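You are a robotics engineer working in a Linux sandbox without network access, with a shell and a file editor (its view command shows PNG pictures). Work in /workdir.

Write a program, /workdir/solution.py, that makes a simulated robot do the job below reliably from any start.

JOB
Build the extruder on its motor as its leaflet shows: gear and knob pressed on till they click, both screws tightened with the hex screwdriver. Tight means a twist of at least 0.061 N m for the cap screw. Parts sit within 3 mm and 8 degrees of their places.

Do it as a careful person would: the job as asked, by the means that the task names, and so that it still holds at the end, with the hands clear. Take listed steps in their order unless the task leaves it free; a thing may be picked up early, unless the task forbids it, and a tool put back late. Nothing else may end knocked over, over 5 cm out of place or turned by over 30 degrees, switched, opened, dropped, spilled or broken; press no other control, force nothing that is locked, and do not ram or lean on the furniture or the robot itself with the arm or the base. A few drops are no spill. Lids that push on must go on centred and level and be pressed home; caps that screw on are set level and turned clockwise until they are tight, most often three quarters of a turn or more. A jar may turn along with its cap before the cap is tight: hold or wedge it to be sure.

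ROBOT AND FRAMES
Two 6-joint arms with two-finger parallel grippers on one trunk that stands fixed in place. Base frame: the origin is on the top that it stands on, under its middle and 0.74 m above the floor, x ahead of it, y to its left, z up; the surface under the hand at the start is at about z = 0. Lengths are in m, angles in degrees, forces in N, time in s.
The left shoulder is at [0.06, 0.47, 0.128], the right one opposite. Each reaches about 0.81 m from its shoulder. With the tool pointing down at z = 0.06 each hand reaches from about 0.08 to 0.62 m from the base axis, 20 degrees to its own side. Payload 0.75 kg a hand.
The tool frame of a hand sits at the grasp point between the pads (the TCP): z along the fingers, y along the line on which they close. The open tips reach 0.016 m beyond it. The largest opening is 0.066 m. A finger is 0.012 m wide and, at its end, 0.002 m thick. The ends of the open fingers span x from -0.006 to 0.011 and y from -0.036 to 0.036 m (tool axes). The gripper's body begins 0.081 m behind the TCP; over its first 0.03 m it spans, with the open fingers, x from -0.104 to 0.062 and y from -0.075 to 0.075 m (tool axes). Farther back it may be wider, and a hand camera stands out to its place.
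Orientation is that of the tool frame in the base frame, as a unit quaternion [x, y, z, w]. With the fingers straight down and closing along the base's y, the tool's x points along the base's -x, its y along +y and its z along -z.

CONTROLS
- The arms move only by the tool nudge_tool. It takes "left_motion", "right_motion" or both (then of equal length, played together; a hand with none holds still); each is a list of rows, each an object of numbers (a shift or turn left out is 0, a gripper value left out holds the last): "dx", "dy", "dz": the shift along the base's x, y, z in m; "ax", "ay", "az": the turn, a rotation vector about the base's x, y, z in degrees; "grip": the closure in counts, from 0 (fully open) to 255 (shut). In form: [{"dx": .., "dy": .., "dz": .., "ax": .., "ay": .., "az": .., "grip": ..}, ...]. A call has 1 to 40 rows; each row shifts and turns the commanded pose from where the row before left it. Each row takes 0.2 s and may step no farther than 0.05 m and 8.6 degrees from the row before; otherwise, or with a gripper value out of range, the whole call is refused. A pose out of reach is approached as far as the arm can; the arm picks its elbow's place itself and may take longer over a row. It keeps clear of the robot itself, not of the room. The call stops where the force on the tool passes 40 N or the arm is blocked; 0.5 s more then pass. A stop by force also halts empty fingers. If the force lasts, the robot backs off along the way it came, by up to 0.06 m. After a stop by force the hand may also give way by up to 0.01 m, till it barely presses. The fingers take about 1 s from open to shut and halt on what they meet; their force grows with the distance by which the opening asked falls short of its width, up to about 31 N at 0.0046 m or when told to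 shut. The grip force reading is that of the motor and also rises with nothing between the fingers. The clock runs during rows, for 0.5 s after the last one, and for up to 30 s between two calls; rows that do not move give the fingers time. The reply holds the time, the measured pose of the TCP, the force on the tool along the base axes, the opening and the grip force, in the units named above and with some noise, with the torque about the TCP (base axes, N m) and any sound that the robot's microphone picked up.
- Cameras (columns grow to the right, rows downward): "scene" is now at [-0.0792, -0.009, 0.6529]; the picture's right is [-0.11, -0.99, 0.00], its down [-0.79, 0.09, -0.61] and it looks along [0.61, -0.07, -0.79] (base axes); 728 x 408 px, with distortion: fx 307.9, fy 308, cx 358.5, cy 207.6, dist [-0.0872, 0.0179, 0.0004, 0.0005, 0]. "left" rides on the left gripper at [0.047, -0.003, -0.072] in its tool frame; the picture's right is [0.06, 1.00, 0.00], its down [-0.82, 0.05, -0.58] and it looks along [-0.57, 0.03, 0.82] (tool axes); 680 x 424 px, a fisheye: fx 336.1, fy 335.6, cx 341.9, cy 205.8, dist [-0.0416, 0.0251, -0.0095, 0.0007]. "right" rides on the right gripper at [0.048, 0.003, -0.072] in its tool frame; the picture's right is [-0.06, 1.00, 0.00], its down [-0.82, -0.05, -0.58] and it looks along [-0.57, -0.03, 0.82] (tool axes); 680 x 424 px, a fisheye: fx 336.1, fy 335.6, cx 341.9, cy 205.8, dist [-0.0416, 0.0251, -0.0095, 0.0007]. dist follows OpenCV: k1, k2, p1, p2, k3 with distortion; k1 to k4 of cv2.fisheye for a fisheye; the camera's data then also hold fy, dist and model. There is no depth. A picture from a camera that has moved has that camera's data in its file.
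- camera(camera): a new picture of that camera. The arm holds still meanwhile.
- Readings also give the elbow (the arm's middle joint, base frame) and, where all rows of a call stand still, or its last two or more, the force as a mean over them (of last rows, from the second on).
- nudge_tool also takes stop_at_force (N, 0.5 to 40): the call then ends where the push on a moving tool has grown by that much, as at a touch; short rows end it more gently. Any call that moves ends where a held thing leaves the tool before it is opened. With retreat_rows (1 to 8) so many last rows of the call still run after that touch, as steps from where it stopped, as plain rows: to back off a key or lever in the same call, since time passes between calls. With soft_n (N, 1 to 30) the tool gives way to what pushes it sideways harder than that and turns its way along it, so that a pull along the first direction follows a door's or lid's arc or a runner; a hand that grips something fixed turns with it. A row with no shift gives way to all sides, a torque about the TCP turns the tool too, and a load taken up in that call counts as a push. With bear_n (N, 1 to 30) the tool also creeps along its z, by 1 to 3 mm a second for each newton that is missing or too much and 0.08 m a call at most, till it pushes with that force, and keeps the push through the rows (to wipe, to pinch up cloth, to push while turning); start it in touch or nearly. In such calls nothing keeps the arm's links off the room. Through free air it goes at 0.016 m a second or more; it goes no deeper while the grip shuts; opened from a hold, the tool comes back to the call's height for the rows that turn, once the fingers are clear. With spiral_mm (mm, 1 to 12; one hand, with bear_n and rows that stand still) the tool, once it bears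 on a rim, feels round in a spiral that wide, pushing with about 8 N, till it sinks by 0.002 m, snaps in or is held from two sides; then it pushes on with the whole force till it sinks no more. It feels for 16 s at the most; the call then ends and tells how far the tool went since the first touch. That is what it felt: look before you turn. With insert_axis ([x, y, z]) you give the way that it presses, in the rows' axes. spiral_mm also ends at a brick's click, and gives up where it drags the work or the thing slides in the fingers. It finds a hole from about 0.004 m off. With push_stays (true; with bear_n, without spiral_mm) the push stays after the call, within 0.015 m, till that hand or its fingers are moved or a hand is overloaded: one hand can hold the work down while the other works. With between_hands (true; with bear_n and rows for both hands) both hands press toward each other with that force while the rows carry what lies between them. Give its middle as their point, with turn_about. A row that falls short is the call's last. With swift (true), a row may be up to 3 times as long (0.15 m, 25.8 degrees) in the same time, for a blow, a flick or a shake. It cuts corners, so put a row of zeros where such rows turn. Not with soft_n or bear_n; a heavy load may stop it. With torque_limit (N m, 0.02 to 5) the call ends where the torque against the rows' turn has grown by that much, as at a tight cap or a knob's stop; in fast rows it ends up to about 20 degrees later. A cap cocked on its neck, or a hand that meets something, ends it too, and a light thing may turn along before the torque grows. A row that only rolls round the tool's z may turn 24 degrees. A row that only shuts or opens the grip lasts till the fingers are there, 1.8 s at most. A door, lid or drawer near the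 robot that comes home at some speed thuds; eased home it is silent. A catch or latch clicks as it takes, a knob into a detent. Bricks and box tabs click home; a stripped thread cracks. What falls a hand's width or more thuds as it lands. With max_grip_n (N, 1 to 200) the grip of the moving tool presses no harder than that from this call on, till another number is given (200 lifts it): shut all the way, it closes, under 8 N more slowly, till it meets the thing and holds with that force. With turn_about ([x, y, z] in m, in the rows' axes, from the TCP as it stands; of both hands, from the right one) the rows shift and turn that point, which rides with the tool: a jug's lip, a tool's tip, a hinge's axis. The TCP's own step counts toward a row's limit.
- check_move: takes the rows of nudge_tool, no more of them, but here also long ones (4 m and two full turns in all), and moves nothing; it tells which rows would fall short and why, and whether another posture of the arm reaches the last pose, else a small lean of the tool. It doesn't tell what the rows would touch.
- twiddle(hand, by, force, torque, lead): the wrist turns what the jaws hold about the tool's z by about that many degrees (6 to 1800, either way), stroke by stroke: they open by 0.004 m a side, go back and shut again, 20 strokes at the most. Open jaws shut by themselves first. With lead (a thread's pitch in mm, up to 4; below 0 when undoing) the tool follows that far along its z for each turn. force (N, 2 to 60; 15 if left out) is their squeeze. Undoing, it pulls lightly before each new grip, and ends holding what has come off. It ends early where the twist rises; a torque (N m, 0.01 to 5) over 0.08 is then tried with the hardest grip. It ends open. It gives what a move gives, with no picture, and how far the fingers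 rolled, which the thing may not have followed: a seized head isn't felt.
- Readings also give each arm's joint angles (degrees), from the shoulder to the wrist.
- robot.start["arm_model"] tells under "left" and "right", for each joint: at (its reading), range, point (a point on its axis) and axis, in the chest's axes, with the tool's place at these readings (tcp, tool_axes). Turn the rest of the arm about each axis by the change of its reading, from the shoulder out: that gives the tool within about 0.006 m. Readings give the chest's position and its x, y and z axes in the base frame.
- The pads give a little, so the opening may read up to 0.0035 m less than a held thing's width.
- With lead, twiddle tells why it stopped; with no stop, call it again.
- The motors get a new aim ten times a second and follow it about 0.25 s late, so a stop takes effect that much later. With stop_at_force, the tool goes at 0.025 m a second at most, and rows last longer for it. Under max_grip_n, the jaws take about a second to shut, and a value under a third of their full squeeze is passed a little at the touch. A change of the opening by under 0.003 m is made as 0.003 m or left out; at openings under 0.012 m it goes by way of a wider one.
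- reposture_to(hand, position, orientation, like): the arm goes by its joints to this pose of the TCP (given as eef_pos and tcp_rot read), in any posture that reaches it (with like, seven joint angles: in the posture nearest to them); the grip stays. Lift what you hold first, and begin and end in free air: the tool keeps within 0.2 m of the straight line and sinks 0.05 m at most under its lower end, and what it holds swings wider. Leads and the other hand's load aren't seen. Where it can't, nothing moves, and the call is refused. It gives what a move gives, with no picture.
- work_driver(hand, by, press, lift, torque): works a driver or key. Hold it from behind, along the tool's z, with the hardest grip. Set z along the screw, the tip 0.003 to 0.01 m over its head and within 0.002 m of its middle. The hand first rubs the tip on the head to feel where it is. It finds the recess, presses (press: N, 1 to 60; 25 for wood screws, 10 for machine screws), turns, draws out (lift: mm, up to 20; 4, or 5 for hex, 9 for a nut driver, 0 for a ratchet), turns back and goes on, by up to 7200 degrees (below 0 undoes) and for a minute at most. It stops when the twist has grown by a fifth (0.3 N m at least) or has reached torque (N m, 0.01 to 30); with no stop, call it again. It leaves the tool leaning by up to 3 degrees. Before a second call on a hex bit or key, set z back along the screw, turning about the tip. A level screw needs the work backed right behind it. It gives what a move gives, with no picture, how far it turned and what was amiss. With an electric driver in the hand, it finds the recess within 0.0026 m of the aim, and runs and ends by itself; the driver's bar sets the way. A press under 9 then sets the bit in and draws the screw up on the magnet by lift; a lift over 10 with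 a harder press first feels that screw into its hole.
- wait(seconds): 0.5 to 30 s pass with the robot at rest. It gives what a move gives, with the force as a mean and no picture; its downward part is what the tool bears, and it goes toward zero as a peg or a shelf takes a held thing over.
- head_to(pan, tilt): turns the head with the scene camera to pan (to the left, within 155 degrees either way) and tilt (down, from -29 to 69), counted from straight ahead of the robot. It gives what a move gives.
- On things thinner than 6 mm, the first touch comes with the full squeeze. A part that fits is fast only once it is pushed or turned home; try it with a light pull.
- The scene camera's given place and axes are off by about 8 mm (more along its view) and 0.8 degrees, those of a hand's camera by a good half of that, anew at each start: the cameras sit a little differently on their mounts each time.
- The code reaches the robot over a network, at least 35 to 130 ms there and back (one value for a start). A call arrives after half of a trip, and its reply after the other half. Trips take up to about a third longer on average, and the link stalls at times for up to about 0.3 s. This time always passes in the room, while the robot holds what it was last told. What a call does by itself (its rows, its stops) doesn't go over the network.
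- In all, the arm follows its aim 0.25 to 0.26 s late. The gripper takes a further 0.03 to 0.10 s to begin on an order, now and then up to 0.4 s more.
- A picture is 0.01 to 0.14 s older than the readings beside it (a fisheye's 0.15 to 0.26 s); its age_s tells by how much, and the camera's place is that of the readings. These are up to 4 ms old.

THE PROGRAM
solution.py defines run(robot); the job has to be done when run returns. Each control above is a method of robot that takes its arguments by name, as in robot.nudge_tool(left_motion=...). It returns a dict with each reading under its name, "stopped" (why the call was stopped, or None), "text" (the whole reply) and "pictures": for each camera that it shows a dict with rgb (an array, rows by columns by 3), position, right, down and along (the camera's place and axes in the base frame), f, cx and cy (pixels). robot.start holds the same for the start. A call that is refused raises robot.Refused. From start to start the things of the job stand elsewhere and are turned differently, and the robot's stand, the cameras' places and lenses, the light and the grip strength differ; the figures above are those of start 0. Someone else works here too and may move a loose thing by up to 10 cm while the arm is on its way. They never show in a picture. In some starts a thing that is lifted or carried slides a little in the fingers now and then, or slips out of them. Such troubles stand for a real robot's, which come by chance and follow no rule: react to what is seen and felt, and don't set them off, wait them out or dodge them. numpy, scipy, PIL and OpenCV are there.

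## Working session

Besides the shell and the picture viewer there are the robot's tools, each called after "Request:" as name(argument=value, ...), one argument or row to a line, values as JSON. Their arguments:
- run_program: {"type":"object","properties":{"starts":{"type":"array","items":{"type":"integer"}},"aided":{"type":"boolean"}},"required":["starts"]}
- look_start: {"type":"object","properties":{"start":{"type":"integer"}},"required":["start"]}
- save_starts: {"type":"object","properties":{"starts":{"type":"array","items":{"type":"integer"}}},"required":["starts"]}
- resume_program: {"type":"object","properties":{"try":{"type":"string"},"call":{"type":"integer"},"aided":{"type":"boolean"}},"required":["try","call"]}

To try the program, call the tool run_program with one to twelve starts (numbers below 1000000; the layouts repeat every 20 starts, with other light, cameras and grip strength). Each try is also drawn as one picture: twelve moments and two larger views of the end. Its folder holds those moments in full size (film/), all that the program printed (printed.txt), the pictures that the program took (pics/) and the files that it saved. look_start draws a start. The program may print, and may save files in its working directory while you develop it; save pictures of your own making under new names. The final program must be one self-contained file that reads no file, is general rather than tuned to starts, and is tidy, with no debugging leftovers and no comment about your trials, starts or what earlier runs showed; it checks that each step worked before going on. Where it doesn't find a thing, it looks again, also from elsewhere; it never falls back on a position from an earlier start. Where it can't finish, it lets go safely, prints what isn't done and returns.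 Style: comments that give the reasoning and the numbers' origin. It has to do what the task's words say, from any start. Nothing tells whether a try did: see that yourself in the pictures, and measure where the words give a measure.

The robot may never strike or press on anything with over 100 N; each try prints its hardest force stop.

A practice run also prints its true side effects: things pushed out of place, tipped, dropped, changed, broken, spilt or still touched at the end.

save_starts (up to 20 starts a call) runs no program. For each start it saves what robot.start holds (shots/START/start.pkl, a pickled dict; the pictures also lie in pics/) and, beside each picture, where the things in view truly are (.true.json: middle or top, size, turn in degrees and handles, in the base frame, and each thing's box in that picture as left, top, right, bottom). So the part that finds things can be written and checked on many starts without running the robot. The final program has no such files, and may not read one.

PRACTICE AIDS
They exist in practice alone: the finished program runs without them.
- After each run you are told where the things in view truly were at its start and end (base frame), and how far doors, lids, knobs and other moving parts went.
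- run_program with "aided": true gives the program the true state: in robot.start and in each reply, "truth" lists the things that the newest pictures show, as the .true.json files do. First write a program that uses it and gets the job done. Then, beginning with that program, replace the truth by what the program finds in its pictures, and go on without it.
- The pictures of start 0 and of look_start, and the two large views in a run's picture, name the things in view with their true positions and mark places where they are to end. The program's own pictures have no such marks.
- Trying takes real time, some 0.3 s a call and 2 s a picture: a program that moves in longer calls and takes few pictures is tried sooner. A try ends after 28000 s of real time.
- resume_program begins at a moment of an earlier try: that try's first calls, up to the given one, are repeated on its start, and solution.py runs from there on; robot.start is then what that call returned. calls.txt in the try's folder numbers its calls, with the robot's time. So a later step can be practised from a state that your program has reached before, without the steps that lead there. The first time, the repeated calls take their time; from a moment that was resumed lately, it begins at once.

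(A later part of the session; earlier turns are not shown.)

View /workdir/dev/a.png

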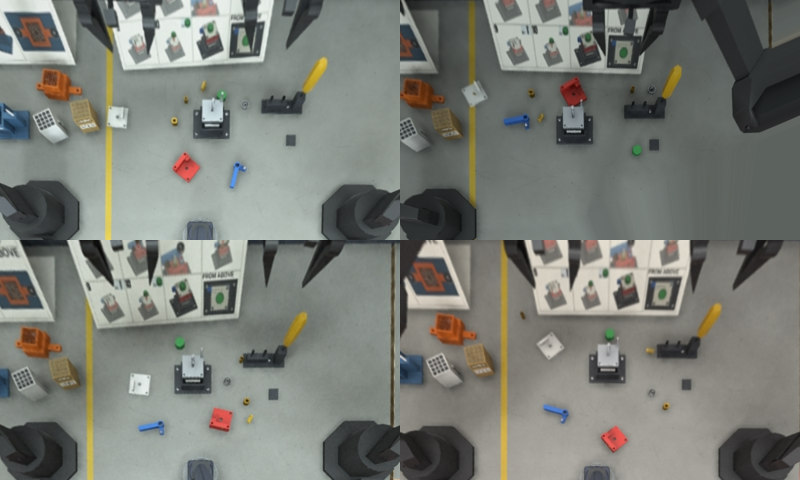

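```bash
cd /workdir; ls -la . src dev; wc -l src/* dev/*.py; cat dev/make.sh
```

```text
.:
total 104
drwxr-xr-x  8 agent agent  4096 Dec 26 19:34 .
drwxr-xr-x 22 root  root   4096 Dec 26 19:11 ..
drwxr-xr-x  3 agent agent  4096 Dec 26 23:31 dev
drwxr-xr-x  2 agent agent  4096 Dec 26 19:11 pics
drwxr-xr-x 33 agent agent  4096 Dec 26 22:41 runs
drwxr-xr-x 22 agent agent  4096 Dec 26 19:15 shots
-rw-r--r--  1 agent agent 73705 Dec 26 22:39 solution.py
drwxr-xr-x  2 agent agent  4096 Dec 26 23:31 src
drwxr-xr-x  3 agent agent  4096 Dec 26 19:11 start0

dev:
total 31756
drwxr-xr-x 3 agent agent     4096 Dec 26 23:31 .
drwxr-xr-x 8 agent agent     4096 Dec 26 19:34 ..
-rw-r--r-- 1 agent agent    16397 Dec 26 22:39 70_old.py
-rw-r--r-- 1 agent agent   531515 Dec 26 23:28 a.png
-rw-r--r-- 1 agent agent     1160 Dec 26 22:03 aid.py
-rw-r--r-- 1 agent agent      759 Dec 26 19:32 an1.py
-rw-r--r-- 1 agent agent  1822163 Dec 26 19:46 b.png
-rw-r--r-- 1 agent agent     2588 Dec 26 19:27 ba0.py
-rw-r--r-- 1 agent agent     2642 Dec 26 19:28 ba1.py
-rw-r--r-- 1 agent agent     3419 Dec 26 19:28 base.py
-rw-r--r-- 1 agent agent     2255 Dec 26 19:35 bundle.py
-rw-r--r-- 1 agent agent  4940036 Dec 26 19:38 c.png
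-rw-r--r-- 1 agent agent     1999 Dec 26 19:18 cam.py
-rw-r--r-- 1 agent agent     1538 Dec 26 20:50 cleartest.py
-rw-r--r-- 1 agent agent     1622 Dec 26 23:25 col.py
-rw-r--r-- 1 agent agent     1392 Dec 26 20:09 droop.py
-rw-r--r-- 1 agent agent     1220 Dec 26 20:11 droop2.py
-rw-r--r-- 1 agent agent     1359 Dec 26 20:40 droop3.py
-rw-r--r-- 1 agent agent      901 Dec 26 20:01 dyn.py
-rw-r--r-- 1 agent agent      830 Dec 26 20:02 dyn2.py
-rw-r--r-- 1 agent agent     4789 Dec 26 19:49 exp1.py
-rw-r--r-- 1 agent agent     2916 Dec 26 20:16 exp2.py
-rw-r--r-- 1 agent agent     1149 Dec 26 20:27 exp3.py
-rw-r--r-- 1 agent agent     1917 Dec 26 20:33 exp4.py
-rw-r--r-- 1 agent agent     2625 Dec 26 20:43 exp5.py
-rw-r--r-- 1 agent agent     1618 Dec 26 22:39 exp6.py
-rw-r--r-- 1 agent agent     2178 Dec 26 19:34 fing.py
-rw-r--r-- 1 agent agent     1078 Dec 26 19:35 fing2.py
-rw-r--r-- 1 agent agent     1029 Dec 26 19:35 fing3.py
-rw-r--r-- 1 agent agent     1107 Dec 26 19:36 fing4.py
-rw-r--r-- 1 agent agent      466 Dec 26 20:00 gn.py
-rw-r--r-- 1 agent agent 15582285 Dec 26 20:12 hold.pkl
-rw-r--r-- 1 agent agent      810 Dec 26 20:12 hold.py
-rw-r--r-- 1 agent agent     2149 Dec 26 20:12 hold2.py
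-rw-r--r-- 1 agent agent   102298 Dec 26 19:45 kin0.pkl
-rw-r--r-- 1 agent agent     1492 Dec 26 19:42 kin0.py
-rw-r--r-- 1 agent agent      970 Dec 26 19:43 kin1.py
-rw-r--r-- 1 agent agent     1222 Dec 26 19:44 kin2.py
-rw-r--r-- 1 agent agent      441 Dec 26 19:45 kin3.py
-rw-r--r-- 1 agent agent   128208 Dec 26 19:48 kin4.pkl
-rw-r--r-- 1 agent agent     3839 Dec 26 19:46 kin4.py
-rw-r--r-- 1 agent agent      642 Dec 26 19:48 kin5.py
-rw-r--r-- 1 agent agent      558 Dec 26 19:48 kin6.py
-rw-r--r-- 1 agent agent   139133 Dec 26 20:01 kin7.pkl
-rw-r--r-- 1 agent agent     2236 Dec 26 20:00 kin7.py
-rw-r--r-- 1 agent agent      659 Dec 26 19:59 kin8.py
-rw-r--r-- 1 agent agent      660 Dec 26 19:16 lay.py
-rw-r--r-- 1 agent agent      989 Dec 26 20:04 lay2.py
-rwxr-xr-x 1 agent agent      214 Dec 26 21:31 lg.sh
-rw-r--r-- 1 agent agent     1934 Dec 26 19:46 lib.py
-rw-r--r-- 1 agent agent  2663121 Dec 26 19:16 m0.png
-rw-r--r-- 1 agent agent  2569823 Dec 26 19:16 m12.png
-rw-r--r-- 1 agent agent   917017 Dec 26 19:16 m18.png
-rw-r--r-- 1 agent agent  2803531 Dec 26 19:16 m6.png
-rwxr-xr-x 1 agent agent      153 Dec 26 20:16 make.sh
-rw-r--r-- 1 agent agent      474 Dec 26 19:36 masks.py
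-rw-r--r-- 1 agent agent      789 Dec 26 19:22 mont.py
-rw-r--r-- 1 agent agent     1709 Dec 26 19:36 mot.py
-rw-r--r-- 1 agent agent     1450 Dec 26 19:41 p2.py
-rw-r--r-- 1 agent agent     2119 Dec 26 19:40 parts.py
-rw-r--r-- 1 agent agent      245 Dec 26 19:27 pick.py
-rw-r--r-- 1 agent agent      962 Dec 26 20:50 plantest.py
-rw-r--r-- 1 agent agent     1450 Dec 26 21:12 r1.txt
-rw-r--r-- 1 agent agent     1365 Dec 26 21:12 r2.txt
-rw-r--r-- 1 agent agent      696 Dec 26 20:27 raw.py
-rw-r--r-- 1 agent agent     1887 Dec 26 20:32 raw2.py
-rw-r--r-- 1 agent agent     1447 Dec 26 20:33 raw3.py
-rw-r--r-- 1 agent agent      449 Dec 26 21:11 raws.py
-rw-r--r-- 1 agent agent     3417 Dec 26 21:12 refit.py
-rw-r--r-- 1 agent agent     1050 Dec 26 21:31 refit2.py
-rw-r--r-- 1 agent agent      342 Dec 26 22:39 res.py
-rw-r--r-- 1 agent agent     1206 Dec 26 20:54 show.py
drwxr-xr-x 2 agent agent     4096 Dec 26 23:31 src_old
-rw-r--r-- 1 agent agent     1004 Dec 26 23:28 t1.py
-rw-r--r-- 1 agent agent      799 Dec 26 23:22 t2.py
-rw-r--r-- 1 agent agent     1544 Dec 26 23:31 t3.py
-rw-r--r-- 1 agent agent      799 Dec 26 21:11 tr.py
-rw-r--r-- 1 agent agent     3523 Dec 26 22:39 wrap.py
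-rw-r--r-- 1 agent agent      563 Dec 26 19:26 zoom.py

src:
total 100
drwxr-xr-x 2 agent agent  4096 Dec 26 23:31 .
drwxr-xr-x 8 agent agent  4096 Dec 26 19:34 ..
-rw-r--r-- 1 agent agent  2305 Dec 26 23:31 10_math.py
-rw-r--r-- 1 agent agent  3939 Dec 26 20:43 15_arm.py
-rw-r--r-- 1 agent agent  7360 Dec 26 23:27 20_shape.py
-rw-r--r-- 1 agent agent 13822 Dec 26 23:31 30_view.py
-rw-r--r-- 1 agent agent  5606 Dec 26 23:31 40_parts.py
-rw-r--r-- 1 agent agent  4620 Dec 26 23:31 45_world.py
-rw-r--r-- 1 agent agent  9293 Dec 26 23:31 50_servo.py
-rw-r--r-- 1 agent agent  4391 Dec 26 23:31 55_chart.py
-rw-r--r-- 1 agent agent 12220 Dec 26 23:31 60_cell.py
-rw-r--r-- 1 agent agent 10913 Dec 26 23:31 65_kit.py
    89 src/10_math.py
    72 src/15_arm.py
   147 src/20_shape.py
   229 src/30_view.py
    83 src/40_parts.py
   107 src/45_world.py
   168 src/50_servo.py
    70 src/55_chart.py
   223 src/60_cell.py
   182 src/65_kit.py
   291 dev/70_old.py
    19 dev/aid.py
    15 dev/an1.py
    25 dev/ba0.py
    29 dev/ba1.py
    62 dev/base.py
    33 dev/bundle.py
    42 dev/cam.py
    20 dev/cleartest.py
    24 dev/col.py
    24 dev/droop.py
    21 dev/droop2.py
    20 dev/droop3.py
    18 dev/dyn.py
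    13 dev/dyn2.py
    70 dev/exp1.py
    47 dev/exp2.py
    26 dev/exp3.py
    38 dev/exp4.py
    44 dev/exp5.py
    30 dev/exp6.py
    35 dev/fing.py
    20 dev/fing2.py
    16 dev/fing3.py
    18 dev/fing4.py
    12 dev/gn.py
    15 dev/hold.py
    32 dev/hold2.py
    17 dev/kin0.py
    19 dev/kin1.py
    20 dev/kin2.py
     7 dev/kin3.py
    67 dev/kin4.py
    12 dev/kin5.py
    12 dev/kin6.py
    38 dev/kin7.py
    13 dev/kin8.py
    16 dev/lay.py
    14 dev/lay2.py
    25 dev/lib.py
     9 dev/masks.py
    17 dev/mont.py
    24 dev/mot.py
    19 dev/p2.py
    34 dev/parts.py
     6 dev/pick.py
    16 dev/plantest.py
    12 dev/raw.py
    27 dev/raw2.py
    21 dev/raw3.py
     8 dev/raws.py
    38 dev/refit.py
    17 dev/refit2.py
     5 dev/res.py
    16 dev/show.py
    17 dev/t1.py
    14 dev/t2.py
    22 dev/t3.py
    11 dev/tr.py
    53 dev/wrap.py
    12 dev/zoom.py
  3087 total
#!/bin/bash
cd /workdir; cat src/*.py > solution.py; for f in "$@"; do cat dev/$f.py >> solution.py; done; python3 -c "exec(open('solution.py').read())"
```

```bash
cd /workdir; cat src/10_math.py src/15_arm.py src/20_shape.py
```

```text
from itertools import combinations, product

import cv2
import numpy as np
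from scipy import ndimage
from scipy.spatial import ConvexHull, cKDTree
from scipy.spatial.transform import Rotation

# Lengths are in mm and angles in degrees throughout; only the calls to the robot use metres.
# A pose is a 4 x 4 matrix that takes points from a thing's own frame into its parent's.


class Setback(Exception):
    """A step went wrong in a way that another try may mend."""


class Unfinished(Exception):
    """The job can't go on."""


def turn(vector):
    """Rotation matrix of a rotation vector in degrees."""
    return cv2.Rodrigues(np.radians(np.asarray(vector, float)))[0]


def turn_of(matrix):
    return Rotation.from_matrix(matrix[:3, :3]).as_rotvec(degrees=True)


def pose(place=(0, 0, 0), rotation=np.eye(3)):
    result = np.eye(4)
    result[:3, :3], result[:3, 3] = rotation, place
    return result


def upright(x, y, z=0.0, yaw=0.0):
    return pose((x, y, z), turn((0, 0, yaw)))


def twist(six):
    """Pose of a shift and a rotation vector."""
    return pose(six[:3], turn(six[3:]))


def twist_of(matrix):
    return np.r_[matrix[:3, 3], turn_of(matrix)]


def inverse(matrix):
    return pose(-matrix[:3, 3] @ matrix[:3, :3], matrix[:3, :3].T)


def carried(matrix):
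    """Takes a small shift and turn (six numbers) from a pose's own axes into its parent's."""
    rotation = matrix[:3, :3]
    return np.block([[rotation, np.radians(np.cross(matrix[:3, 3], rotation.T).T)], [np.zeros((3, 3)), rotation]])


def between(start, end, share):
    swing = turn_of(end[:3, :3] @ start[:3, :3].T)
    return pose(start[:3, 3] + share * (end[:3, 3] - start[:3, 3]), turn(share * swing) @ start[:3, :3])


def raised(matrix, height):
    return pose((0, 0, height)) @ matrix


def moved(matrix, points):
    return np.asarray(points, float) @ matrix[:3, :3].T + matrix[:3, 3]


def yaw_of(matrix):
    return np.degrees(np.arctan2(matrix[1, 0], matrix[0, 0]))


def tilt_of(matrix):
    return np.degrees(np.arccos(np.clip(matrix[2, 2], -1, 1)))


def wrapped(angle, period=360.0):
    return (angle + period / 2) % period - period / 2


def length(vectors):
    return np.linalg.norm(vectors, axis=-1)


def unit(vectors):
    return vectors / np.maximum(length(vectors), 1e-9)[..., None]


# ---------------------------------------------------------------------------------------------
# The arms' geometry, from robot.start["arm_model"]
# ---------------------------------------------------------------------------------------------

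SHOULDERS = {'left': np.array([60.0, 470.0, 128.0]), 'right': np.array([60.0, -470.0, 128.0])}
UPPER_ARM, FOREARM, HAND = np.array([60.0, 0.0, 300.0]), 300.0, 199.7
AXES = (2, 1, 1, 2, 1, 2)      # waist, shoulder, elbow, forearm roll, wrist pitch, tool roll
STRETCH = 594.0      # of 606 with the elbow straight, where the arm can no longer be steered
LOWEST, HIGHEST = np.array([[-170, -100, 5, -85, -98, -165], [170, 67, 170, 85, 121, 165]])      # short of the stops
DOWN = pose(rotation=np.diag([-1.0, 1.0, -1.0]))      # fingers straight down, closing along y


def links(hand, joints):
    """The frames after each of the six joints, and last the tool's."""
    frames, frame = [], pose(SHOULDERS[hand])
    steps = ((0, 0, 0), (0, 0, 0), UPPER_ARM, (0, 0, 0), (0, 0, FOREARM), (0, 0, 0))
    for step, axis, angle in zip(steps, AXES, joints):
        frame = frame @ pose(step, turn(angle * np.eye(3)[axis]))
        frames.append(frame)
    return frames + [frame @ pose((0, 0, HAND))]


def tool_at(hand, joints):
    return links(hand, joints)[-1]


def joints_for(hand, tool):
    """The joint angles that put the tool there, with the elbow up."""
    wrist = moved(tool, (0, 0, -HAND)) - SHOULDERS[hand]
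    upper, kink = length(UPPER_ARM), np.arctan2(UPPER_ARM[0], UPPER_ARM[2])
    bend = np.arccos(np.clip((wrist @ wrist - upper ** 2 - FOREARM ** 2) / (2 * upper * FOREARM), -1, 1))
    lean = np.arctan2(length(wrist[:2]), wrist[2]) - np.arctan2(FOREARM * np.sin(bend), upper + FOREARM * np.cos(bend))
    waist, shoulder, elbow = np.degrees([np.arctan2(wrist[1], wrist[0]), lean - kink, bend + kink])
    rest = (turn((0, 0, waist)) @ turn((0, shoulder + elbow, 0))).T @ tool[:3, :3]
    roll, pitch, spin = np.degrees([np.arctan2(rest[1, 2], rest[0, 2]), np.arccos(np.clip(rest[2, 2], -1, 1)),
                                    np.arctan2(rest[2, 1], -rest[2, 0])])
    if abs(roll) > 90:
        roll, pitch, spin = wrapped(roll + 180), -pitch, wrapped(spin + 180)
    return np.array([waist, shoulder, elbow, roll, pitch, spin])


def stretch(hand, tool):
    """How far the wrist is from the shoulder."""
    return length(moved(tool, (0, 0, -HAND)) - SHOULDERS[hand])


def drawn_in(hand, tool, limit):
    """The pose, leant about its origin towards the shoulder as far as it takes to keep that stretch."""
    back, home = -tool[:3, 2], SHOULDERS[hand] - tool[:3, 3]
    allowed = np.arccos(np.clip((HAND ** 2 + home @ home - limit ** 2) / (2 * HAND * length(home)), -1, 1))
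    excess = max(0.0, np.degrees(np.arccos(back @ unit(home)) - allowed))
    return pose(tool[:3, 3], turn(excess * unit(np.cross(back, home))) @ tool[:3, :3])


def strain(hand, tool):
    """How awkward a pose is for the arm: about 1 when it is plainly so, infinite out of reach."""
    joints = joints_for(hand, tool)
    if stretch(hand, tool) > STRETCH or np.any(joints < LOWEST) or np.any(joints > HIGHEST):
        return np.inf
    return (max(0.0, stretch(hand, tool) - 550) / 40) ** 2 + (joints[5] / 170) ** 4 + (joints[3] / 60) ** 2


def droop(hand, joints):
    """How far past its command each joint comes to rest under the weight of the links beyond it."""
    frames, torques = links(hand, joints), np.zeros(6)
    for link, centre, kilos in ((1, (20, 0, 200), 0.8), (2, (0, 0, 100), 0.32), (3, (0, 0, 250), 0.41), (5, (-10, 0, 85), 1.0)):
        for joint, frame in enumerate(frames[:link + 1]):
            lever = (moved(frames[link], centre) - frame[:3, 3]) / 1000
            torques[joint] += np.cross(lever, (0, 0, -9.81 * kilos)) @ frame[:3, AXES[joint]]
    return torques * (0, 0.13, 0.12, 0.47, 0, 0)      # degrees for each N m, from commands against readings


# ---------------------------------------------------------------------------------------------
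# Shapes: what the things look like, as edges to find and as solids that hide them
# ---------------------------------------------------------------------------------------------

class Solid:
    """A convex solid given by its corners. Its edges are looked for unless it is plain."""

    def __init__(self, corners, plain=False):
        self.corners, self.plain = np.array(corners, float), plain
        planes = ConvexHull(self.corners).equations
        planes = planes[np.unique(np.round(planes, 3) + 0.0, axis=0, return_index=True)[1]]
        self.normals, self.offsets = planes[:, :3], planes[:, 3]

    def heights(self, points):
        return points @ self.normals.T + self.offsets

    def distance(self, points):
        """How far outside the points lie (too little near a corner); below zero inside."""
        return self.heights(points).max(-1)

    def hides(self, points, way, margin):
        rate = way @ self.normals.T
        at = (margin - self.heights(points)) / np.where(np.abs(rate) < 1e-9, 1e-9, rate)
        leaves = rate > -1e-9
        return np.where(leaves, 0, at).max(1, initial=0) < np.where(leaves, at, 1).min(1, initial=1)

    def edges(self, spacing):
        on = np.abs(self.heights(self.corners)) < 0.01
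        return [line(*self.corners[on[:, i] & on[:, j]], spacing, self.normals[i], self.normals[j])
                for i, j in combinations(range(len(self.normals)), 2) if np.sum(on[:, i] & on[:, j]) == 2]

    def sides(self, eye, spacing):
        return []


class Post:
    """A cylinder along z."""

    def __init__(self, x, y, radius, low, high, plain=False):
        self.middle, self.radius, self.low, self.high, self.plain = np.array([x, y], float), radius, low, high, plain
        self.corners = np.r_[polygon(12, radius, low), polygon(12, radius, high)] + (x, y, 0)

    def distance(self, points):
        return np.maximum(length(points[..., :2] - self.middle) - self.radius,
                          np.maximum(self.low - points[..., 2], points[..., 2] - self.high))

    def hides(self, points, way, margin):
        off, square = points[:, :2] - self.middle, np.sum(way[:, :2] ** 2, 1) + 1e-9
        nearest = -np.sum(off * way[:, :2], 1) / square
        half = np.sqrt(np.maximum(nearest ** 2 - (np.sum(off ** 2, 1) - (self.radius + margin) ** 2) / square, 0))
        ends = (np.array([[self.low - margin], [self.high + margin]]) - points[:, 2]) / (way[:, 2] + 1e-9)
        return (np.maximum(np.maximum(ends.min(0), nearest - half), 0)
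                < np.minimum(np.minimum(ends.max(0), nearest + half), 1))

    def edges(self, spacing):
        return [circle(*self.middle, self.radius, z, spacing, face) for z, face in ((self.low, -1), (self.high, 1))]

    def sides(self, eye, spacing):
        """The two lines along which the eye grazes the cylinder."""
        off = eye[:2] - self.middle
        if length(off) < 1.5 * self.radius:
            return []
        angles = np.arctan2(off[1], off[0]) + np.array([1, -1]) * np.arccos(self.radius / length(off))
        feet = self.middle + self.radius * np.c_[np.cos(angles), np.sin(angles)]
        return [line((*foot, self.low), (*foot, self.high), spacing) for foot in feet]


class Roller(Post):
    """A cylinder along x: a post with its x and z swapped."""

    def __init__(self, radius, low, high):
        super().__init__(0, 0, radius, low, high)
        self.corners = self.corners[:, ::-1]

    def distance(self, points):
        return super().distance(points[..., ::-1])

    def hides(self, points, way, margin):
        return super().hides(points[:, ::-1], way[:, ::-1], margin)

    def edges(self, spacing):
        return [[column[:, ::-1] for column in edge] for edge in super().edges(spacing)]

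    def sides(self, eye, spacing):
        return [[column[:, ::-1] for column in edge] for edge in super().sides(eye[::-1], spacing)]


def box(x0, x1, y0, y1, z0, z1, yaw=0.0, plain=False):
    return Solid(moved(upright(0, 0, 0, yaw), list(product((x0, x1), (y0, y1), (z0, z1)))), plain)


def polygon(count, radius, z):
    angles = np.arange(count) * 2 * np.pi / count
    return np.c_[radius * np.cos(angles), radius * np.sin(angles), np.full(count, float(z))]


def line(start, end, spacing, one=np.zeros(3), other=np.zeros(3)):
    """Points along an edge, with its direction and the normals of the two faces that meet in it."""
    start, end = np.array(start, float), np.array(end, float)
    count = max(1, int(length(end - start) / spacing))
    points = start + (np.arange(count)[:, None] + 0.5) / count * (end - start)
    return (points, *(np.tile(v, (count, 1)) for v in (unit(end - start), one, other)))


def circle(x, y, radius, z, spacing, face=0):
    out = polygon(max(16, int(2 * np.pi * radius / spacing)), 1.0, 0.0)
    return ([x, y, z] + radius * out, np.cross([0, 0, 1], out), out * abs(face), np.tile([0.0, 0.0, face], (len(out), 1)))


class Shape:
    """A rigid thing made of solids, with rings (x, y, radius, z) and lines marked on it."""

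    def __init__(self, solids=(), rings=(), lines=(), spacing=1.2):
        self.solids, self.spacing = list(solids), spacing
        parts = []
        for solid in self.solids:
            for edge in solid.edges(spacing) * (not solid.plain):
                # Where two solids are flush or run into each other there is no edge to see.
                points, _, one, other = edge
                beside = points + 0.15 * unit(np.array([one + other, one - 0.5 * other, other - 0.5 * one]))
                real = np.all([np.ones(beside.shape[:2])] + [s.distance(beside) > 0 for s in self.solids if s is not solid], (0, 1))
                parts.append([column[real] for column in edge])
        parts += [circle(*ring, spacing) for ring in rings] + [line(a, b, spacing) for a, b in lines]
        self.points, self.along, self.one, self.other = (np.concatenate(c) for c in zip(np.zeros((4, 0, 3)), *parts))
        self.corners = np.concatenate([self.points[::20]] + [solid.corners for solid in self.solids])
        self.middle = (self.corners.min(0) + self.corners.max(0)) / 2
        self.radius, self.thickness = length(self.corners - self.middle).max(), np.ptp(self.corners, axis=0).min()

    def distance(self, points):
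        return np.min([solid.distance(points) for solid in self.solids], axis=0)

    def hides(self, points, eye, margin=-0.05):
        """Which of the points have one of the solids between them and the eye."""
        hidden = np.zeros(len(points), bool)
        for solid in self.solids:
            hidden |= solid.hides(points, eye - points, margin)
        return hidden

    def edges(self, eye):
        """Edge points, their directions, whether each is seen from the eye, and whether it is a fold
        between two faces in view, which has less contrast than an outline."""
        sides = [side for s in self.solids if not s.plain for side in s.sides(eye, self.spacing)]
        points, along, one, other = (np.concatenate(c) for c in zip((self.points, self.along, self.one, self.other), *sides))
        one, other = np.sum((eye - points) * one, 1), np.sum((eye - points) * other, 1)
        return points, along, (np.maximum(one, other) >= 0) & ~self.hides(points, eye), (one > 0) & (other > 0)
```

```bash
cd /workdir; cat src/30_view.py src/40_parts.py
```

```text
# ---------------------------------------------------------------------------------------------
# Pictures: projecting shapes into them and fitting a shape's pose to the edges seen
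# ---------------------------------------------------------------------------------------------

class View:
    """One picture with its lens. Poses handed to it are in the camera's frame."""

    def __init__(self, picture, camera=None):
        self.rgb, self.camera = np.ascontiguousarray(picture['rgb']), camera
        self.size = np.array(self.rgb.shape[1::-1])
        self.focal = np.array([picture['f'], picture['fy']], float)
        self.centre = np.array([picture['cx'], picture['cy']], float)
        self.dist = np.array(picture['dist'], float)
        self.fisheye = picture['model'] == 'fisheye'
        u, _, v = np.linalg.svd(np.array([picture['right'], picture['down'], picture['along']], float).T)
        self.told = pose(1000 * np.array(picture['position'], float), u @ v)
        self.smooth = cv2.GaussianBlur(self.rgb.astype(np.float32), (0, 0), 0.7)
        self.free = np.ones(self.rgb.shape[:2], np.uint8)
        if self.fisheye:
            # The lens's picture ends in a black circle about 1.03 focal lengths from its middle.
            self.free[:] = 0
            cv2.circle(self.free, tuple(int(c) for c in self.centre), int(self.focal[0]), 1, -1)
        self.free[:3] = self.free[-3:] = self.free[:, :3] = self.free[:, -3:] = 0
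        self._maps = self._tint = None

    def project(self, points):
        k = self.dist
        if self.fisheye:
            off = length(points[..., :2])
            angle = np.minimum(np.arctan2(off, points[..., 2]), 1.6)
            s = angle ** 2
            scale = angle * (1 + s * (k[0] + s * (k[1] + s * (k[2] + s * k[3])))) / np.maximum(off, 1e-9)
            flat = points[..., :2] * scale[..., None]
        else:
            flat = points[..., :2] / np.maximum(points[..., 2:], 1.0)
            x, y, s = flat[..., 0], flat[..., 1], np.sum(flat ** 2, -1)
            flat = (flat * (1 + s * (k[0] + s * (k[1] + s * k[4])))[..., None]
                    + np.stack([2 * k[2] * x * y + k[3] * (s + 2 * x * x), k[2] * (s + 2 * y * y) + 2 * k[3] * x * y], -1))
        return flat * self.focal + self.centre

    def rays(self, pixels):
        flat = ((np.reshape(pixels, (-1, 1, 2)) - self.centre) / self.focal).astype(float)
        undo = cv2.fisheye.undistortPoints if self.fisheye else cv2.undistortPoints
        return unit(np.c_[undo(flat, np.eye(3), self.dist)[:, 0], np.ones(len(flat))])

    def shows(self, pixels):
        """Which pixels lie in the picture and clear of the fingers."""
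        at = np.clip(np.round(pixels), 0, self.size - 1).astype(int)
        return self.free[at[..., 1], at[..., 0]] > 0

    def colours(self, pixels):
        pixels = np.float32(pixels)
        return cv2.remap(self.smooth, pixels[..., 0], pixels[..., 1], cv2.INTER_CUBIC, borderMode=cv2.BORDER_REPLICATE)

    def tint(self):
        """The colours against the table's, as logarithms: red over green, blue over green, and
        brightness. The table is the commonest grey where the picture shows the work area; its
        brightness may change smoothly across the picture."""
        if self._tint is None:
            red, green, blue = np.moveaxis(np.log(self.smooth + 5), -1, 0)
            tint = np.stack([red - green, blue - green, (red + green + blue) / 3], -1)
            u, v = np.meshgrid(*(np.linspace(-1, 1, n, dtype=np.float32) for n in self.size))
            terms = np.stack([u ** 0, u, v, u * u, u * v, v * v], -1)
            pixels = np.argwhere(self.free[::6, ::6]) * 6
            at = self.camera.at
            rays = self.rays(pixels[:, ::-1]) @ at[:3, :3].T
            hits = at[:3, 3] - rays * at[2, 3] / np.minimum(rays[:, 2:], -0.001)
            grey = length(tint[tuple(pixels.T)][:, :2]) < 0.2
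            work = grey & (np.abs(hits[:, 0] - 270) < 230) & (np.abs(hits[:, 1]) < 480)
            pixels = tuple(pixels[work if work.sum() > 100 else grey].T)
            tint -= np.median(tint[pixels], axis=0)
            light = np.zeros(6)
            for spread in (0.15, 0.1, 0.07, 0.05):
                weighted = terms[pixels].T * np.exp(-0.5 * ((tint[pixels][:, 2] - terms[pixels] @ light) / spread) ** 2)
                light = np.linalg.solve(weighted @ terms[pixels] + 3 * np.eye(6), weighted @ tint[pixels][:, 2])
            tint[..., 2] -= terms @ np.float32(light)
            self._tint = tint
        return self._tint

    def outline(self, shape, at, others=()):
        """The shape's edge points in view: in its own frame, as pixels, with the edges' normals, and
        with the room along the normal, either way, till halfway to the next parallel edge."""
        points, along, seen, fold = shape.edges(inverse(at)[:3, 3])
        for other, other_at in others:
            into = inverse(other_at)
            seen[seen] = ~other.hides(moved(into @ at, points[seen]), into[:3, 3], 0.7)
        pixels = self.project(moved(at, points))
        step = self.project(moved(at, points + 0.1 * along)) - pixels
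        # An edge that points almost at the camera has no direction in the picture.
        seen &= self.shows(pixels) & (length(step) * length(moved(at, points)) > 0.025 * self.focal[0])
        points, pixels, fold = points[seen], pixels[seen], fold[seen]
        normals = unit(step[seen]) @ [[0, 1], [-1, 0]]
        near = cKDTree(pixels).query_pairs(8, output_type='ndarray')
        i, j = np.r_[near, near[:, ::-1]].T
        across = np.sum((pixels[j] - pixels[i]) * normals[i], 1)
        beside = ((np.abs(np.sum(normals[i] * normals[j], 1)) > 0.95) & (length(points[i] - points[j]) > 0.9)
                  & (length(pixels[j] - pixels[i]) ** 2 - across ** 2 < 6) & (np.abs(across) > 0.4))
        room = np.tile([-99.0, 99.0], (len(points), 1))
        np.maximum.at(room[:, 0], i[beside & (across < 0)], across[beside & (across < 0)] / 2)
        np.minimum.at(room[:, 1], i[beside & (across > 0)], across[beside & (across > 0)] / 2)
        # A fold within two pixels of a parallel edge runs into it.
        keep = ~fold | (np.abs(room).min(1) > 1.0)
        return points[keep], pixels[keep], normals[keep], room[keep]

    def nearest_edges(self, pixels, normals, spread):
        """How far along each normal the likeliest edge lies, and a weight for how clear it is."""
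        offsets = np.arange(-np.ceil(2.5 * spread) - 1.5, np.ceil(2.5 * spread) + 1.6, 0.5)
        line = pixels[:, None] + offsets[:, None] * normals[:, None]
        sideways = normals[:, None] @ [[0, 1], [-1, 0]]
        colours = (self.colours(line - sideways) + self.colours(line) + self.colours(line + sideways)) / 3
        slope = length(colours[:, 2:] - colours[:, :-2])
        # Steps count in relation to the brightness, so that dark things on dark count too.
        contrast = (slope / (length(colours[:, 1:-1]) + 70))[:, 1:-1]
        left, middle, right = slope[:, :-2], slope[:, 1:-1], slope[:, 2:]
        peak = (middle >= left) & (middle > right) & self.shows(line[:, 2:-2])
        places = offsets[2:-2] + 0.25 * (right - left) / np.maximum(2 * middle - left - right, 1e-6)
        clear = peak * contrast ** 2 / (contrast ** 2 + 0.045 ** 2)
        best = np.arange(len(pixels)), np.argmax(clear * np.exp(-0.5 * (places / spread) ** 2), axis=1)
        return np.where(clear[best] > 0, places[best], 0.0), clear[best]

    def fit(self, shape, start, expected, prior, others, spreads):
        """Moves the pose from the start till the shape's edges lie on the picture's. The prior is the
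        inverse covariance (shift and turn, in the shape's axes) of the expected pose."""
        at = start
        for spread in spreads:
            points, pixels, normals, room = self.outline(shape, at, others)
            if len(points) < 8:
                return Fit(at)
            found, clear = self.nearest_edges(pixels, normals, spread)
            own = (found > room[:, 0]) & (found < room[:, 1]) | (spread > 2)
            shifting = np.stack([np.sum((self.project(moved(at, points + 0.01 * axis)) - pixels) * normals, 1)
                                 for axis in np.eye(3)], 1) / 0.01
            slopes = np.c_[shifting, np.radians(np.cross(points, shifting))]
            away, step = twist_of(inverse(expected) @ at), np.zeros(6)
            for _ in range(3):
                # Neighbouring points err together, so each counts as good to a pixel only.
                weight = own * clear / (1 + ((found - slopes @ step) / (0.6 * spread)) ** 2) ** 2
                information = slopes.T @ (slopes * weight[:, None])
                pull = slopes.T @ (weight * found)
                step = np.linalg.solve(information + prior, pull - prior @ away)
            at = at @ twist(step)
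        support = clear * np.exp(-0.5 * ((found - slopes @ step) / 0.8) ** 2)
        return Fit(at, float(support.mean()), len(points), information, pull - information @ step)

    def direction_maps(self):
        """For eight directions, how clear an edge across that direction lies at each pixel."""
        if self._maps is None:
            across, down = (cv2.Sobel(self.smooth, cv2.CV_32F, i, 1 - i, scale=0.125) for i in (1, 0))
            xx, xy, yy = (np.einsum('ijk,ijk->ij', a, b) for a, b in ((across, across), (across, down), (down, down)))
            energy = xx + yy + 1e-6
            contrast = energy / (np.sqrt(np.einsum('ijk,ijk->ij', self.smooth, self.smooth)) + 70) ** 2
            clear = contrast / (contrast + 0.045 ** 2) * self.free
            self._maps = []
            for angle in np.arange(8) * np.pi / 8:
                c, s = float(np.cos(angle)), float(np.sin(angle))
                share = (c * c * xx + 2 * c * s * xy + s * s * yy) / energy
                self._maps.append(cv2.GaussianBlur(np.float32(clear * share ** 4), (0, 0), 1.0))
        return self._maps

    def silhouette(self, shape, at):
        mask = np.zeros_like(self.free)
        for solid in shape.solids:
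            pixels = np.clip(self.project(moved(at, solid.corners)), -2000, 2000)
            cv2.fillConvexPoly(mask, cv2.convexHull(np.int32(16 * pixels)), 1, shift=4)
        return mask

    def shifts(self, shape, at, reach, others, paint, count=2):
        """Slides the shape over the picture, up to reach pixels, and gives the poses at which its
        outline lies best on edges and its silhouette takes in most of the paint."""
        _, pixels, normals, _ = self.outline(shape, at, others)
        if len(pixels) < 8:
            return []
        maps, total = self.direction_maps(), np.zeros((2 * reach + 1,) * 2, np.float32)
        kinds = np.round(np.arctan2(normals[:, 1], normals[:, 0]) * 8 / np.pi).astype(int) % 8
        every = max(1, len(pixels) // 150)
        for (u, v), kind in zip(np.round(pixels[::every]).astype(int), kinds[::every]):
            patch = maps[kind][max(v - reach, 0):v + reach + 1, max(u - reach, 0):u + reach + 1]
            top, left = max(reach - v, 0), max(reach - u, 0)
            total[top:top + patch.shape[0], left:left + patch.shape[1]] += patch
        total /= len(pixels[::every])
        if paint is not None:
            mask = self.silhouette(shape, at)
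            u, v, width, height = cv2.boundingRect(mask)
            if width:
                around = np.pad(paint, reach)[v:v + height + 2 * reach, u:u + width + 2 * reach]
                total += cv2.matchTemplate(around, np.float32(mask[v:v + height, u:u + width]), cv2.TM_CCORR)
        middle, results = pixels.mean(0), []
        for _ in range(count):
            _, score, _, (u, v) = cv2.minMaxLoc(total)
            cv2.circle(total, (u, v), 5, -9, -1)
            before, after = self.rays([middle, middle + (u - reach, v - reach)])
            swing = pose(rotation=turn(np.degrees(np.cross(before, after))))
            results.append((score, pose((swing @ at)[:3, 3], at[:3, :3])))
        return results

    def find(self, shape, starts, prior, reach, others=(), paint=None):
        """The best fit that any of the starting poses leads to."""
        leads = [(at, at) for at in starts]
        spreads = (2, 1.5, 1, 1)
        if reach > 3 or len(starts) > 1:
            found = [(score, at, start) for start in starts for score, at in self.shifts(shape, start, int(np.clip(reach, 6, 80)), others, paint)]
            leads = [lead[1:] for lead in sorted(found, key=lambda lead: -lead[0])[:3 + min(len(starts) // 2, 5)]]
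            spreads = (3, 2.5) + spreads
        fits = [self.fit(shape, at, start, prior, others, spreads) for at, start in leads]
        for fit in fits * (paint is not None):
            fit.match = float(np.sum(paint * self.silhouette(shape, fit.at)))
        return max(fits, key=Fit.merit, default=Fit(starts[0]))


class Fit:
    """A fitted pose, the share of its edge points that the picture bears out, their number, and
    what the picture alone says: an inverse covariance and its pull on the pose. The match is 1
    if the whole silhouette has the thing's colour, and -1 if none of it has."""

    def __init__(self, at, score=0.0, count=0, information=np.zeros((6, 6)), pull=np.zeros(6)):
        self.at, self.score, self.count, self.information, self.pull, self.match = at, score, count, information, pull, 0.0

    def merit(self):
        return self.score + self.match


def likeness(tint, colour):
    """From -1 to 1, how much each tint is of that colour, with 0 halfway from the table's."""
    colour = np.array(colour)
    share = tint @ colour / (colour @ colour)
    astray = length(tint[..., :2] - share[..., None] * colour[:2]) / (0.25 + 0.2 * np.abs(share) * length(colour[:2]))
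    return np.float32(2 * np.clip(2 * share - 0.5, 0, 1) * np.exp(-astray ** 4) - 1)


# ---------------------------------------------------------------------------------------------
# The kit and the hand, as measured in close pictures. Each part's frame is turned like the
# motor's when the part is in its place, with its origin in its underside.
# ---------------------------------------------------------------------------------------------

HOLE = 23.52                      # the motor's pin and tapped holes lie this far from its shaft in x and y
PLATE = 60.2                      # heights over the table: the motor's top,
FLOOR = PLATE + 5.6               # the floor of the body on it,
WALL = PLATE + 21.7               # the top of the body's wall,
LID = WALL + 4.2                  # the top of the cover,
SHAFT, PIN = 98.0, 88.3           # the ends of the shaft and the pin

MOTOR = Shape([box(-42.0, 42.0, -54.95, 54.95, 0, 4.1), box(-34.5, 34.5, -34.5, 34.5, 3, 29, plain=True),
               box(-27.7, 27.7, -27.7, 27.7, 28, 53.4, plain=True), box(-28.68, 28.68, -28.68, 28.68, 53.4, PLATE),
               Post(0, 0, 3.8, PLATE, SHAFT), Post(HOLE, -HOLE, 2.77, PLATE, PIN)],
              rings=[(-HOLE, side * HOLE, 2.16, PLATE) for side in (1, -1)]
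              + [(i * 30.16, j * 45.26, 3.87, 5.7) for i, j in product((1, -1), repeat=2)])
MOTOR_MARKS = Shape(MOTOR.solids[-1:], rings=[(-HOLE, side * HOLE, 2.16, PLATE) for side in (1, -1)])      # tell its two ends apart
BODY = Shape([box(-29.4, 29.4, -29.4, 29.4, 0, 5.6), box(-29.4, -17.13, -29.4, 29.4, 5.6, 21.7),
              box(-17.13, -7.42, 13.73, 28.52, 5.6, 17.35), box(-3.9, 13.0, 14.3, 15.7, 5.6, 8.7, plain=True),
              box(-3.9, 13.0, 28.0, 29.4, 5.6, 8.7, plain=True)],
             rings=[(-HOLE, HOLE, 2.9, 21.7), (-HOLE, -HOLE, 2.9, 21.7), (HOLE, -HOLE, 3.56, 5.6), (0, 0, 4.69, 5.6)])
BUSH = Shape([Post(0, 0, 5.45, 0.3, 15.45)], spacing=0.7)      # its rounded rim makes it look shorter than its 16.1
LEVER = Shape([box(-5.97, 5.97, 6.0, 65.9, 0, 12.6), box(-29.25, -6.0, -6.6, 5.45, 0, 5.7, -6.4),
               Post(0, 0, 8.98, 0, 12.6), Post(-23.5, 2.6, 3.6, 5.7, 12.9)], rings=[(0, 0, 6.65, 12.7)], spacing=1.0)
SPRING = Shape([Roller(5.35, -11.1, 11.1)], spacing=0.7)
GEAR = Shape([Post(0, 0, 8.6, 0.5, 14)], rings=[(0, 0, 4.58, 14)], spacing=0.7)
BEARING = Shape([Post(0, 0, 11.16, 0.3, 6.8)], rings=[(0, 0, 9.2, 7.1), (0, 0, 5.87, 7.1)], spacing=0.9)
COVER = Shape([box(-29.4, 29.4, -29.4, 29.4, 0, 4.2, plain=True), box(13.92, 20.0, -5.67, 23.81, 4.2, 13.9)],
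              rings=[(-HOLE, HOLE, 2.94, 4.2), (-HOLE, -HOLE, 2.94, 4.2), (HOLE, -HOLE, 3.42, 4.2), (0, 0, 4.79, 4.2)],
              lines=[moved(upright(0, 0, 4.2, yaw), [(29.4, -29.4, 0), (29.4, 29.4, 0)]) for yaw in (0, 90, 180, 270)])
SCREW = Shape([Post(0, 0, 2.2, 0.3, 30.6), Post(0, 0, 3.93, 30.6, 35)], spacing=0.6)
KNOB = Shape([Post(0, 0, 13.2, 0, 13.4)], spacing=0.9)
DRIVER = Shape([Solid(np.r_[polygon(6, 6.8, 61.6), polygon(6, 13.7, 71.5), polygon(6, 13.7, 136.5), polygon(6, 9.85, 144.4)]),
                Post(0, 0, 1.9, 0, 61.6)], spacing=1.5)
HOLDER = Shape([box(-19.8, 19.8, -21.7, 99.5, 0, 2.9), box(-9.07, 9.07, 31.9, 91.5, 2.9, 18.9),
                box(-11.75, 11.75, -11.75, 11.75, 2.9, 43.1)], rings=[(0, 21.9, 3.9, 4.1), (0, 0, 2.73, 43.1)], spacing=1.5)
SOCKETS = (79.7, 45.8)            # where the screws stand along the holder, from the driver's hole

# Their colours, as View.tint gives them.
RED, BLUE, GREEN, YELLOW = (0.8, 0, 0), (-0.4, 0.47, 0), (-0.62, -0.45, 0), (0.22, -0.9, 0)
WHITE, GREY, BLACK = (0, 0, 0.26), (0, 0, -0.7), (0, 0, -1.7)

# The hand is described from the middle of the fingertips' ends, which lies here in the tool's frame.
TIPS = pose((3.8, 0, 14.5))
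# A finger's inner face has a far edge, an end, and beside that a near outer edge; y counts outwards.
FAR, FAR_END, NEAR_END, OUTER_END, OUTER = np.array([(-24.5, 5.37, -53.8), (-4.89, -0.16, -0.2), (4.88, -0.02, 0.19),
                                                     (4.88, 1.48, 0.19), (11.82, 16.24, -33.8)])


def surface(corners, counts):
    """A grid over the faces of a six-sided solid, whose corners come in the order of itertools.product."""
    shares = np.array([s for s in product(*(np.linspace(0, 1, n) for n in counts)) if 0 in s or 1 in s])
    return np.prod(np.where(np.array(list(product((0, 1), repeat=3))), shares[:, None], 1 - shares[:, None]), 2) @ corners


def taper(end, root, counts):
    """The surface between two level rectangles, each given as x0, x1, y0, y1, z."""
    return surface(np.array([(x, y, part[4]) for part in (end, root) for x in part[:2] for y in part[2:4]]), counts)


FINGER_POINTS = np.r_[taper((-5.5, 5.5, 0, 1.8, 0), (-22.7, 14.3, 5, 22, -49), (17, 8, 4)),
                      taper((-22.7, 14.3, 5, 22, -49), (-30, 22, 6, 25, -95), (6, 6, 3))]
PALM_POINTS = np.r_[taper((-36, 28, -75, 75, -95), (-36, 28, -75, 75, -145), (4, 6, 12)),
                    taper((-108, 58, -28, 28, -95), (-108, 58, -28, 28, -145), (4, 13, 5)),
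                    taper((28, 58, -20, 20, -79), (28, 58, -20, 20, -95), (2, 4, 4)),
                    taper((-40, 32, -36, 36, -145), (-40, 32, -36, 36, -250), (6, 4, 4))]


def both_sides(points, width):
    """Points of one finger, put on both at this opening."""
    out = np.asarray(points, float) + (0, width / 2, 0)
    return np.array([out, out * (1, -1, 1)])


def hand_points(width):
    return np.concatenate([*both_sides(FINGER_POINTS, width), PALM_POINTS])


def finger_edges(width):
    return Shape(lines=both_sides([(FAR, FAR_END), (FAR_END, NEAR_END), (OUTER_END, OUTER)], width).reshape(-1, 2, 3))
```

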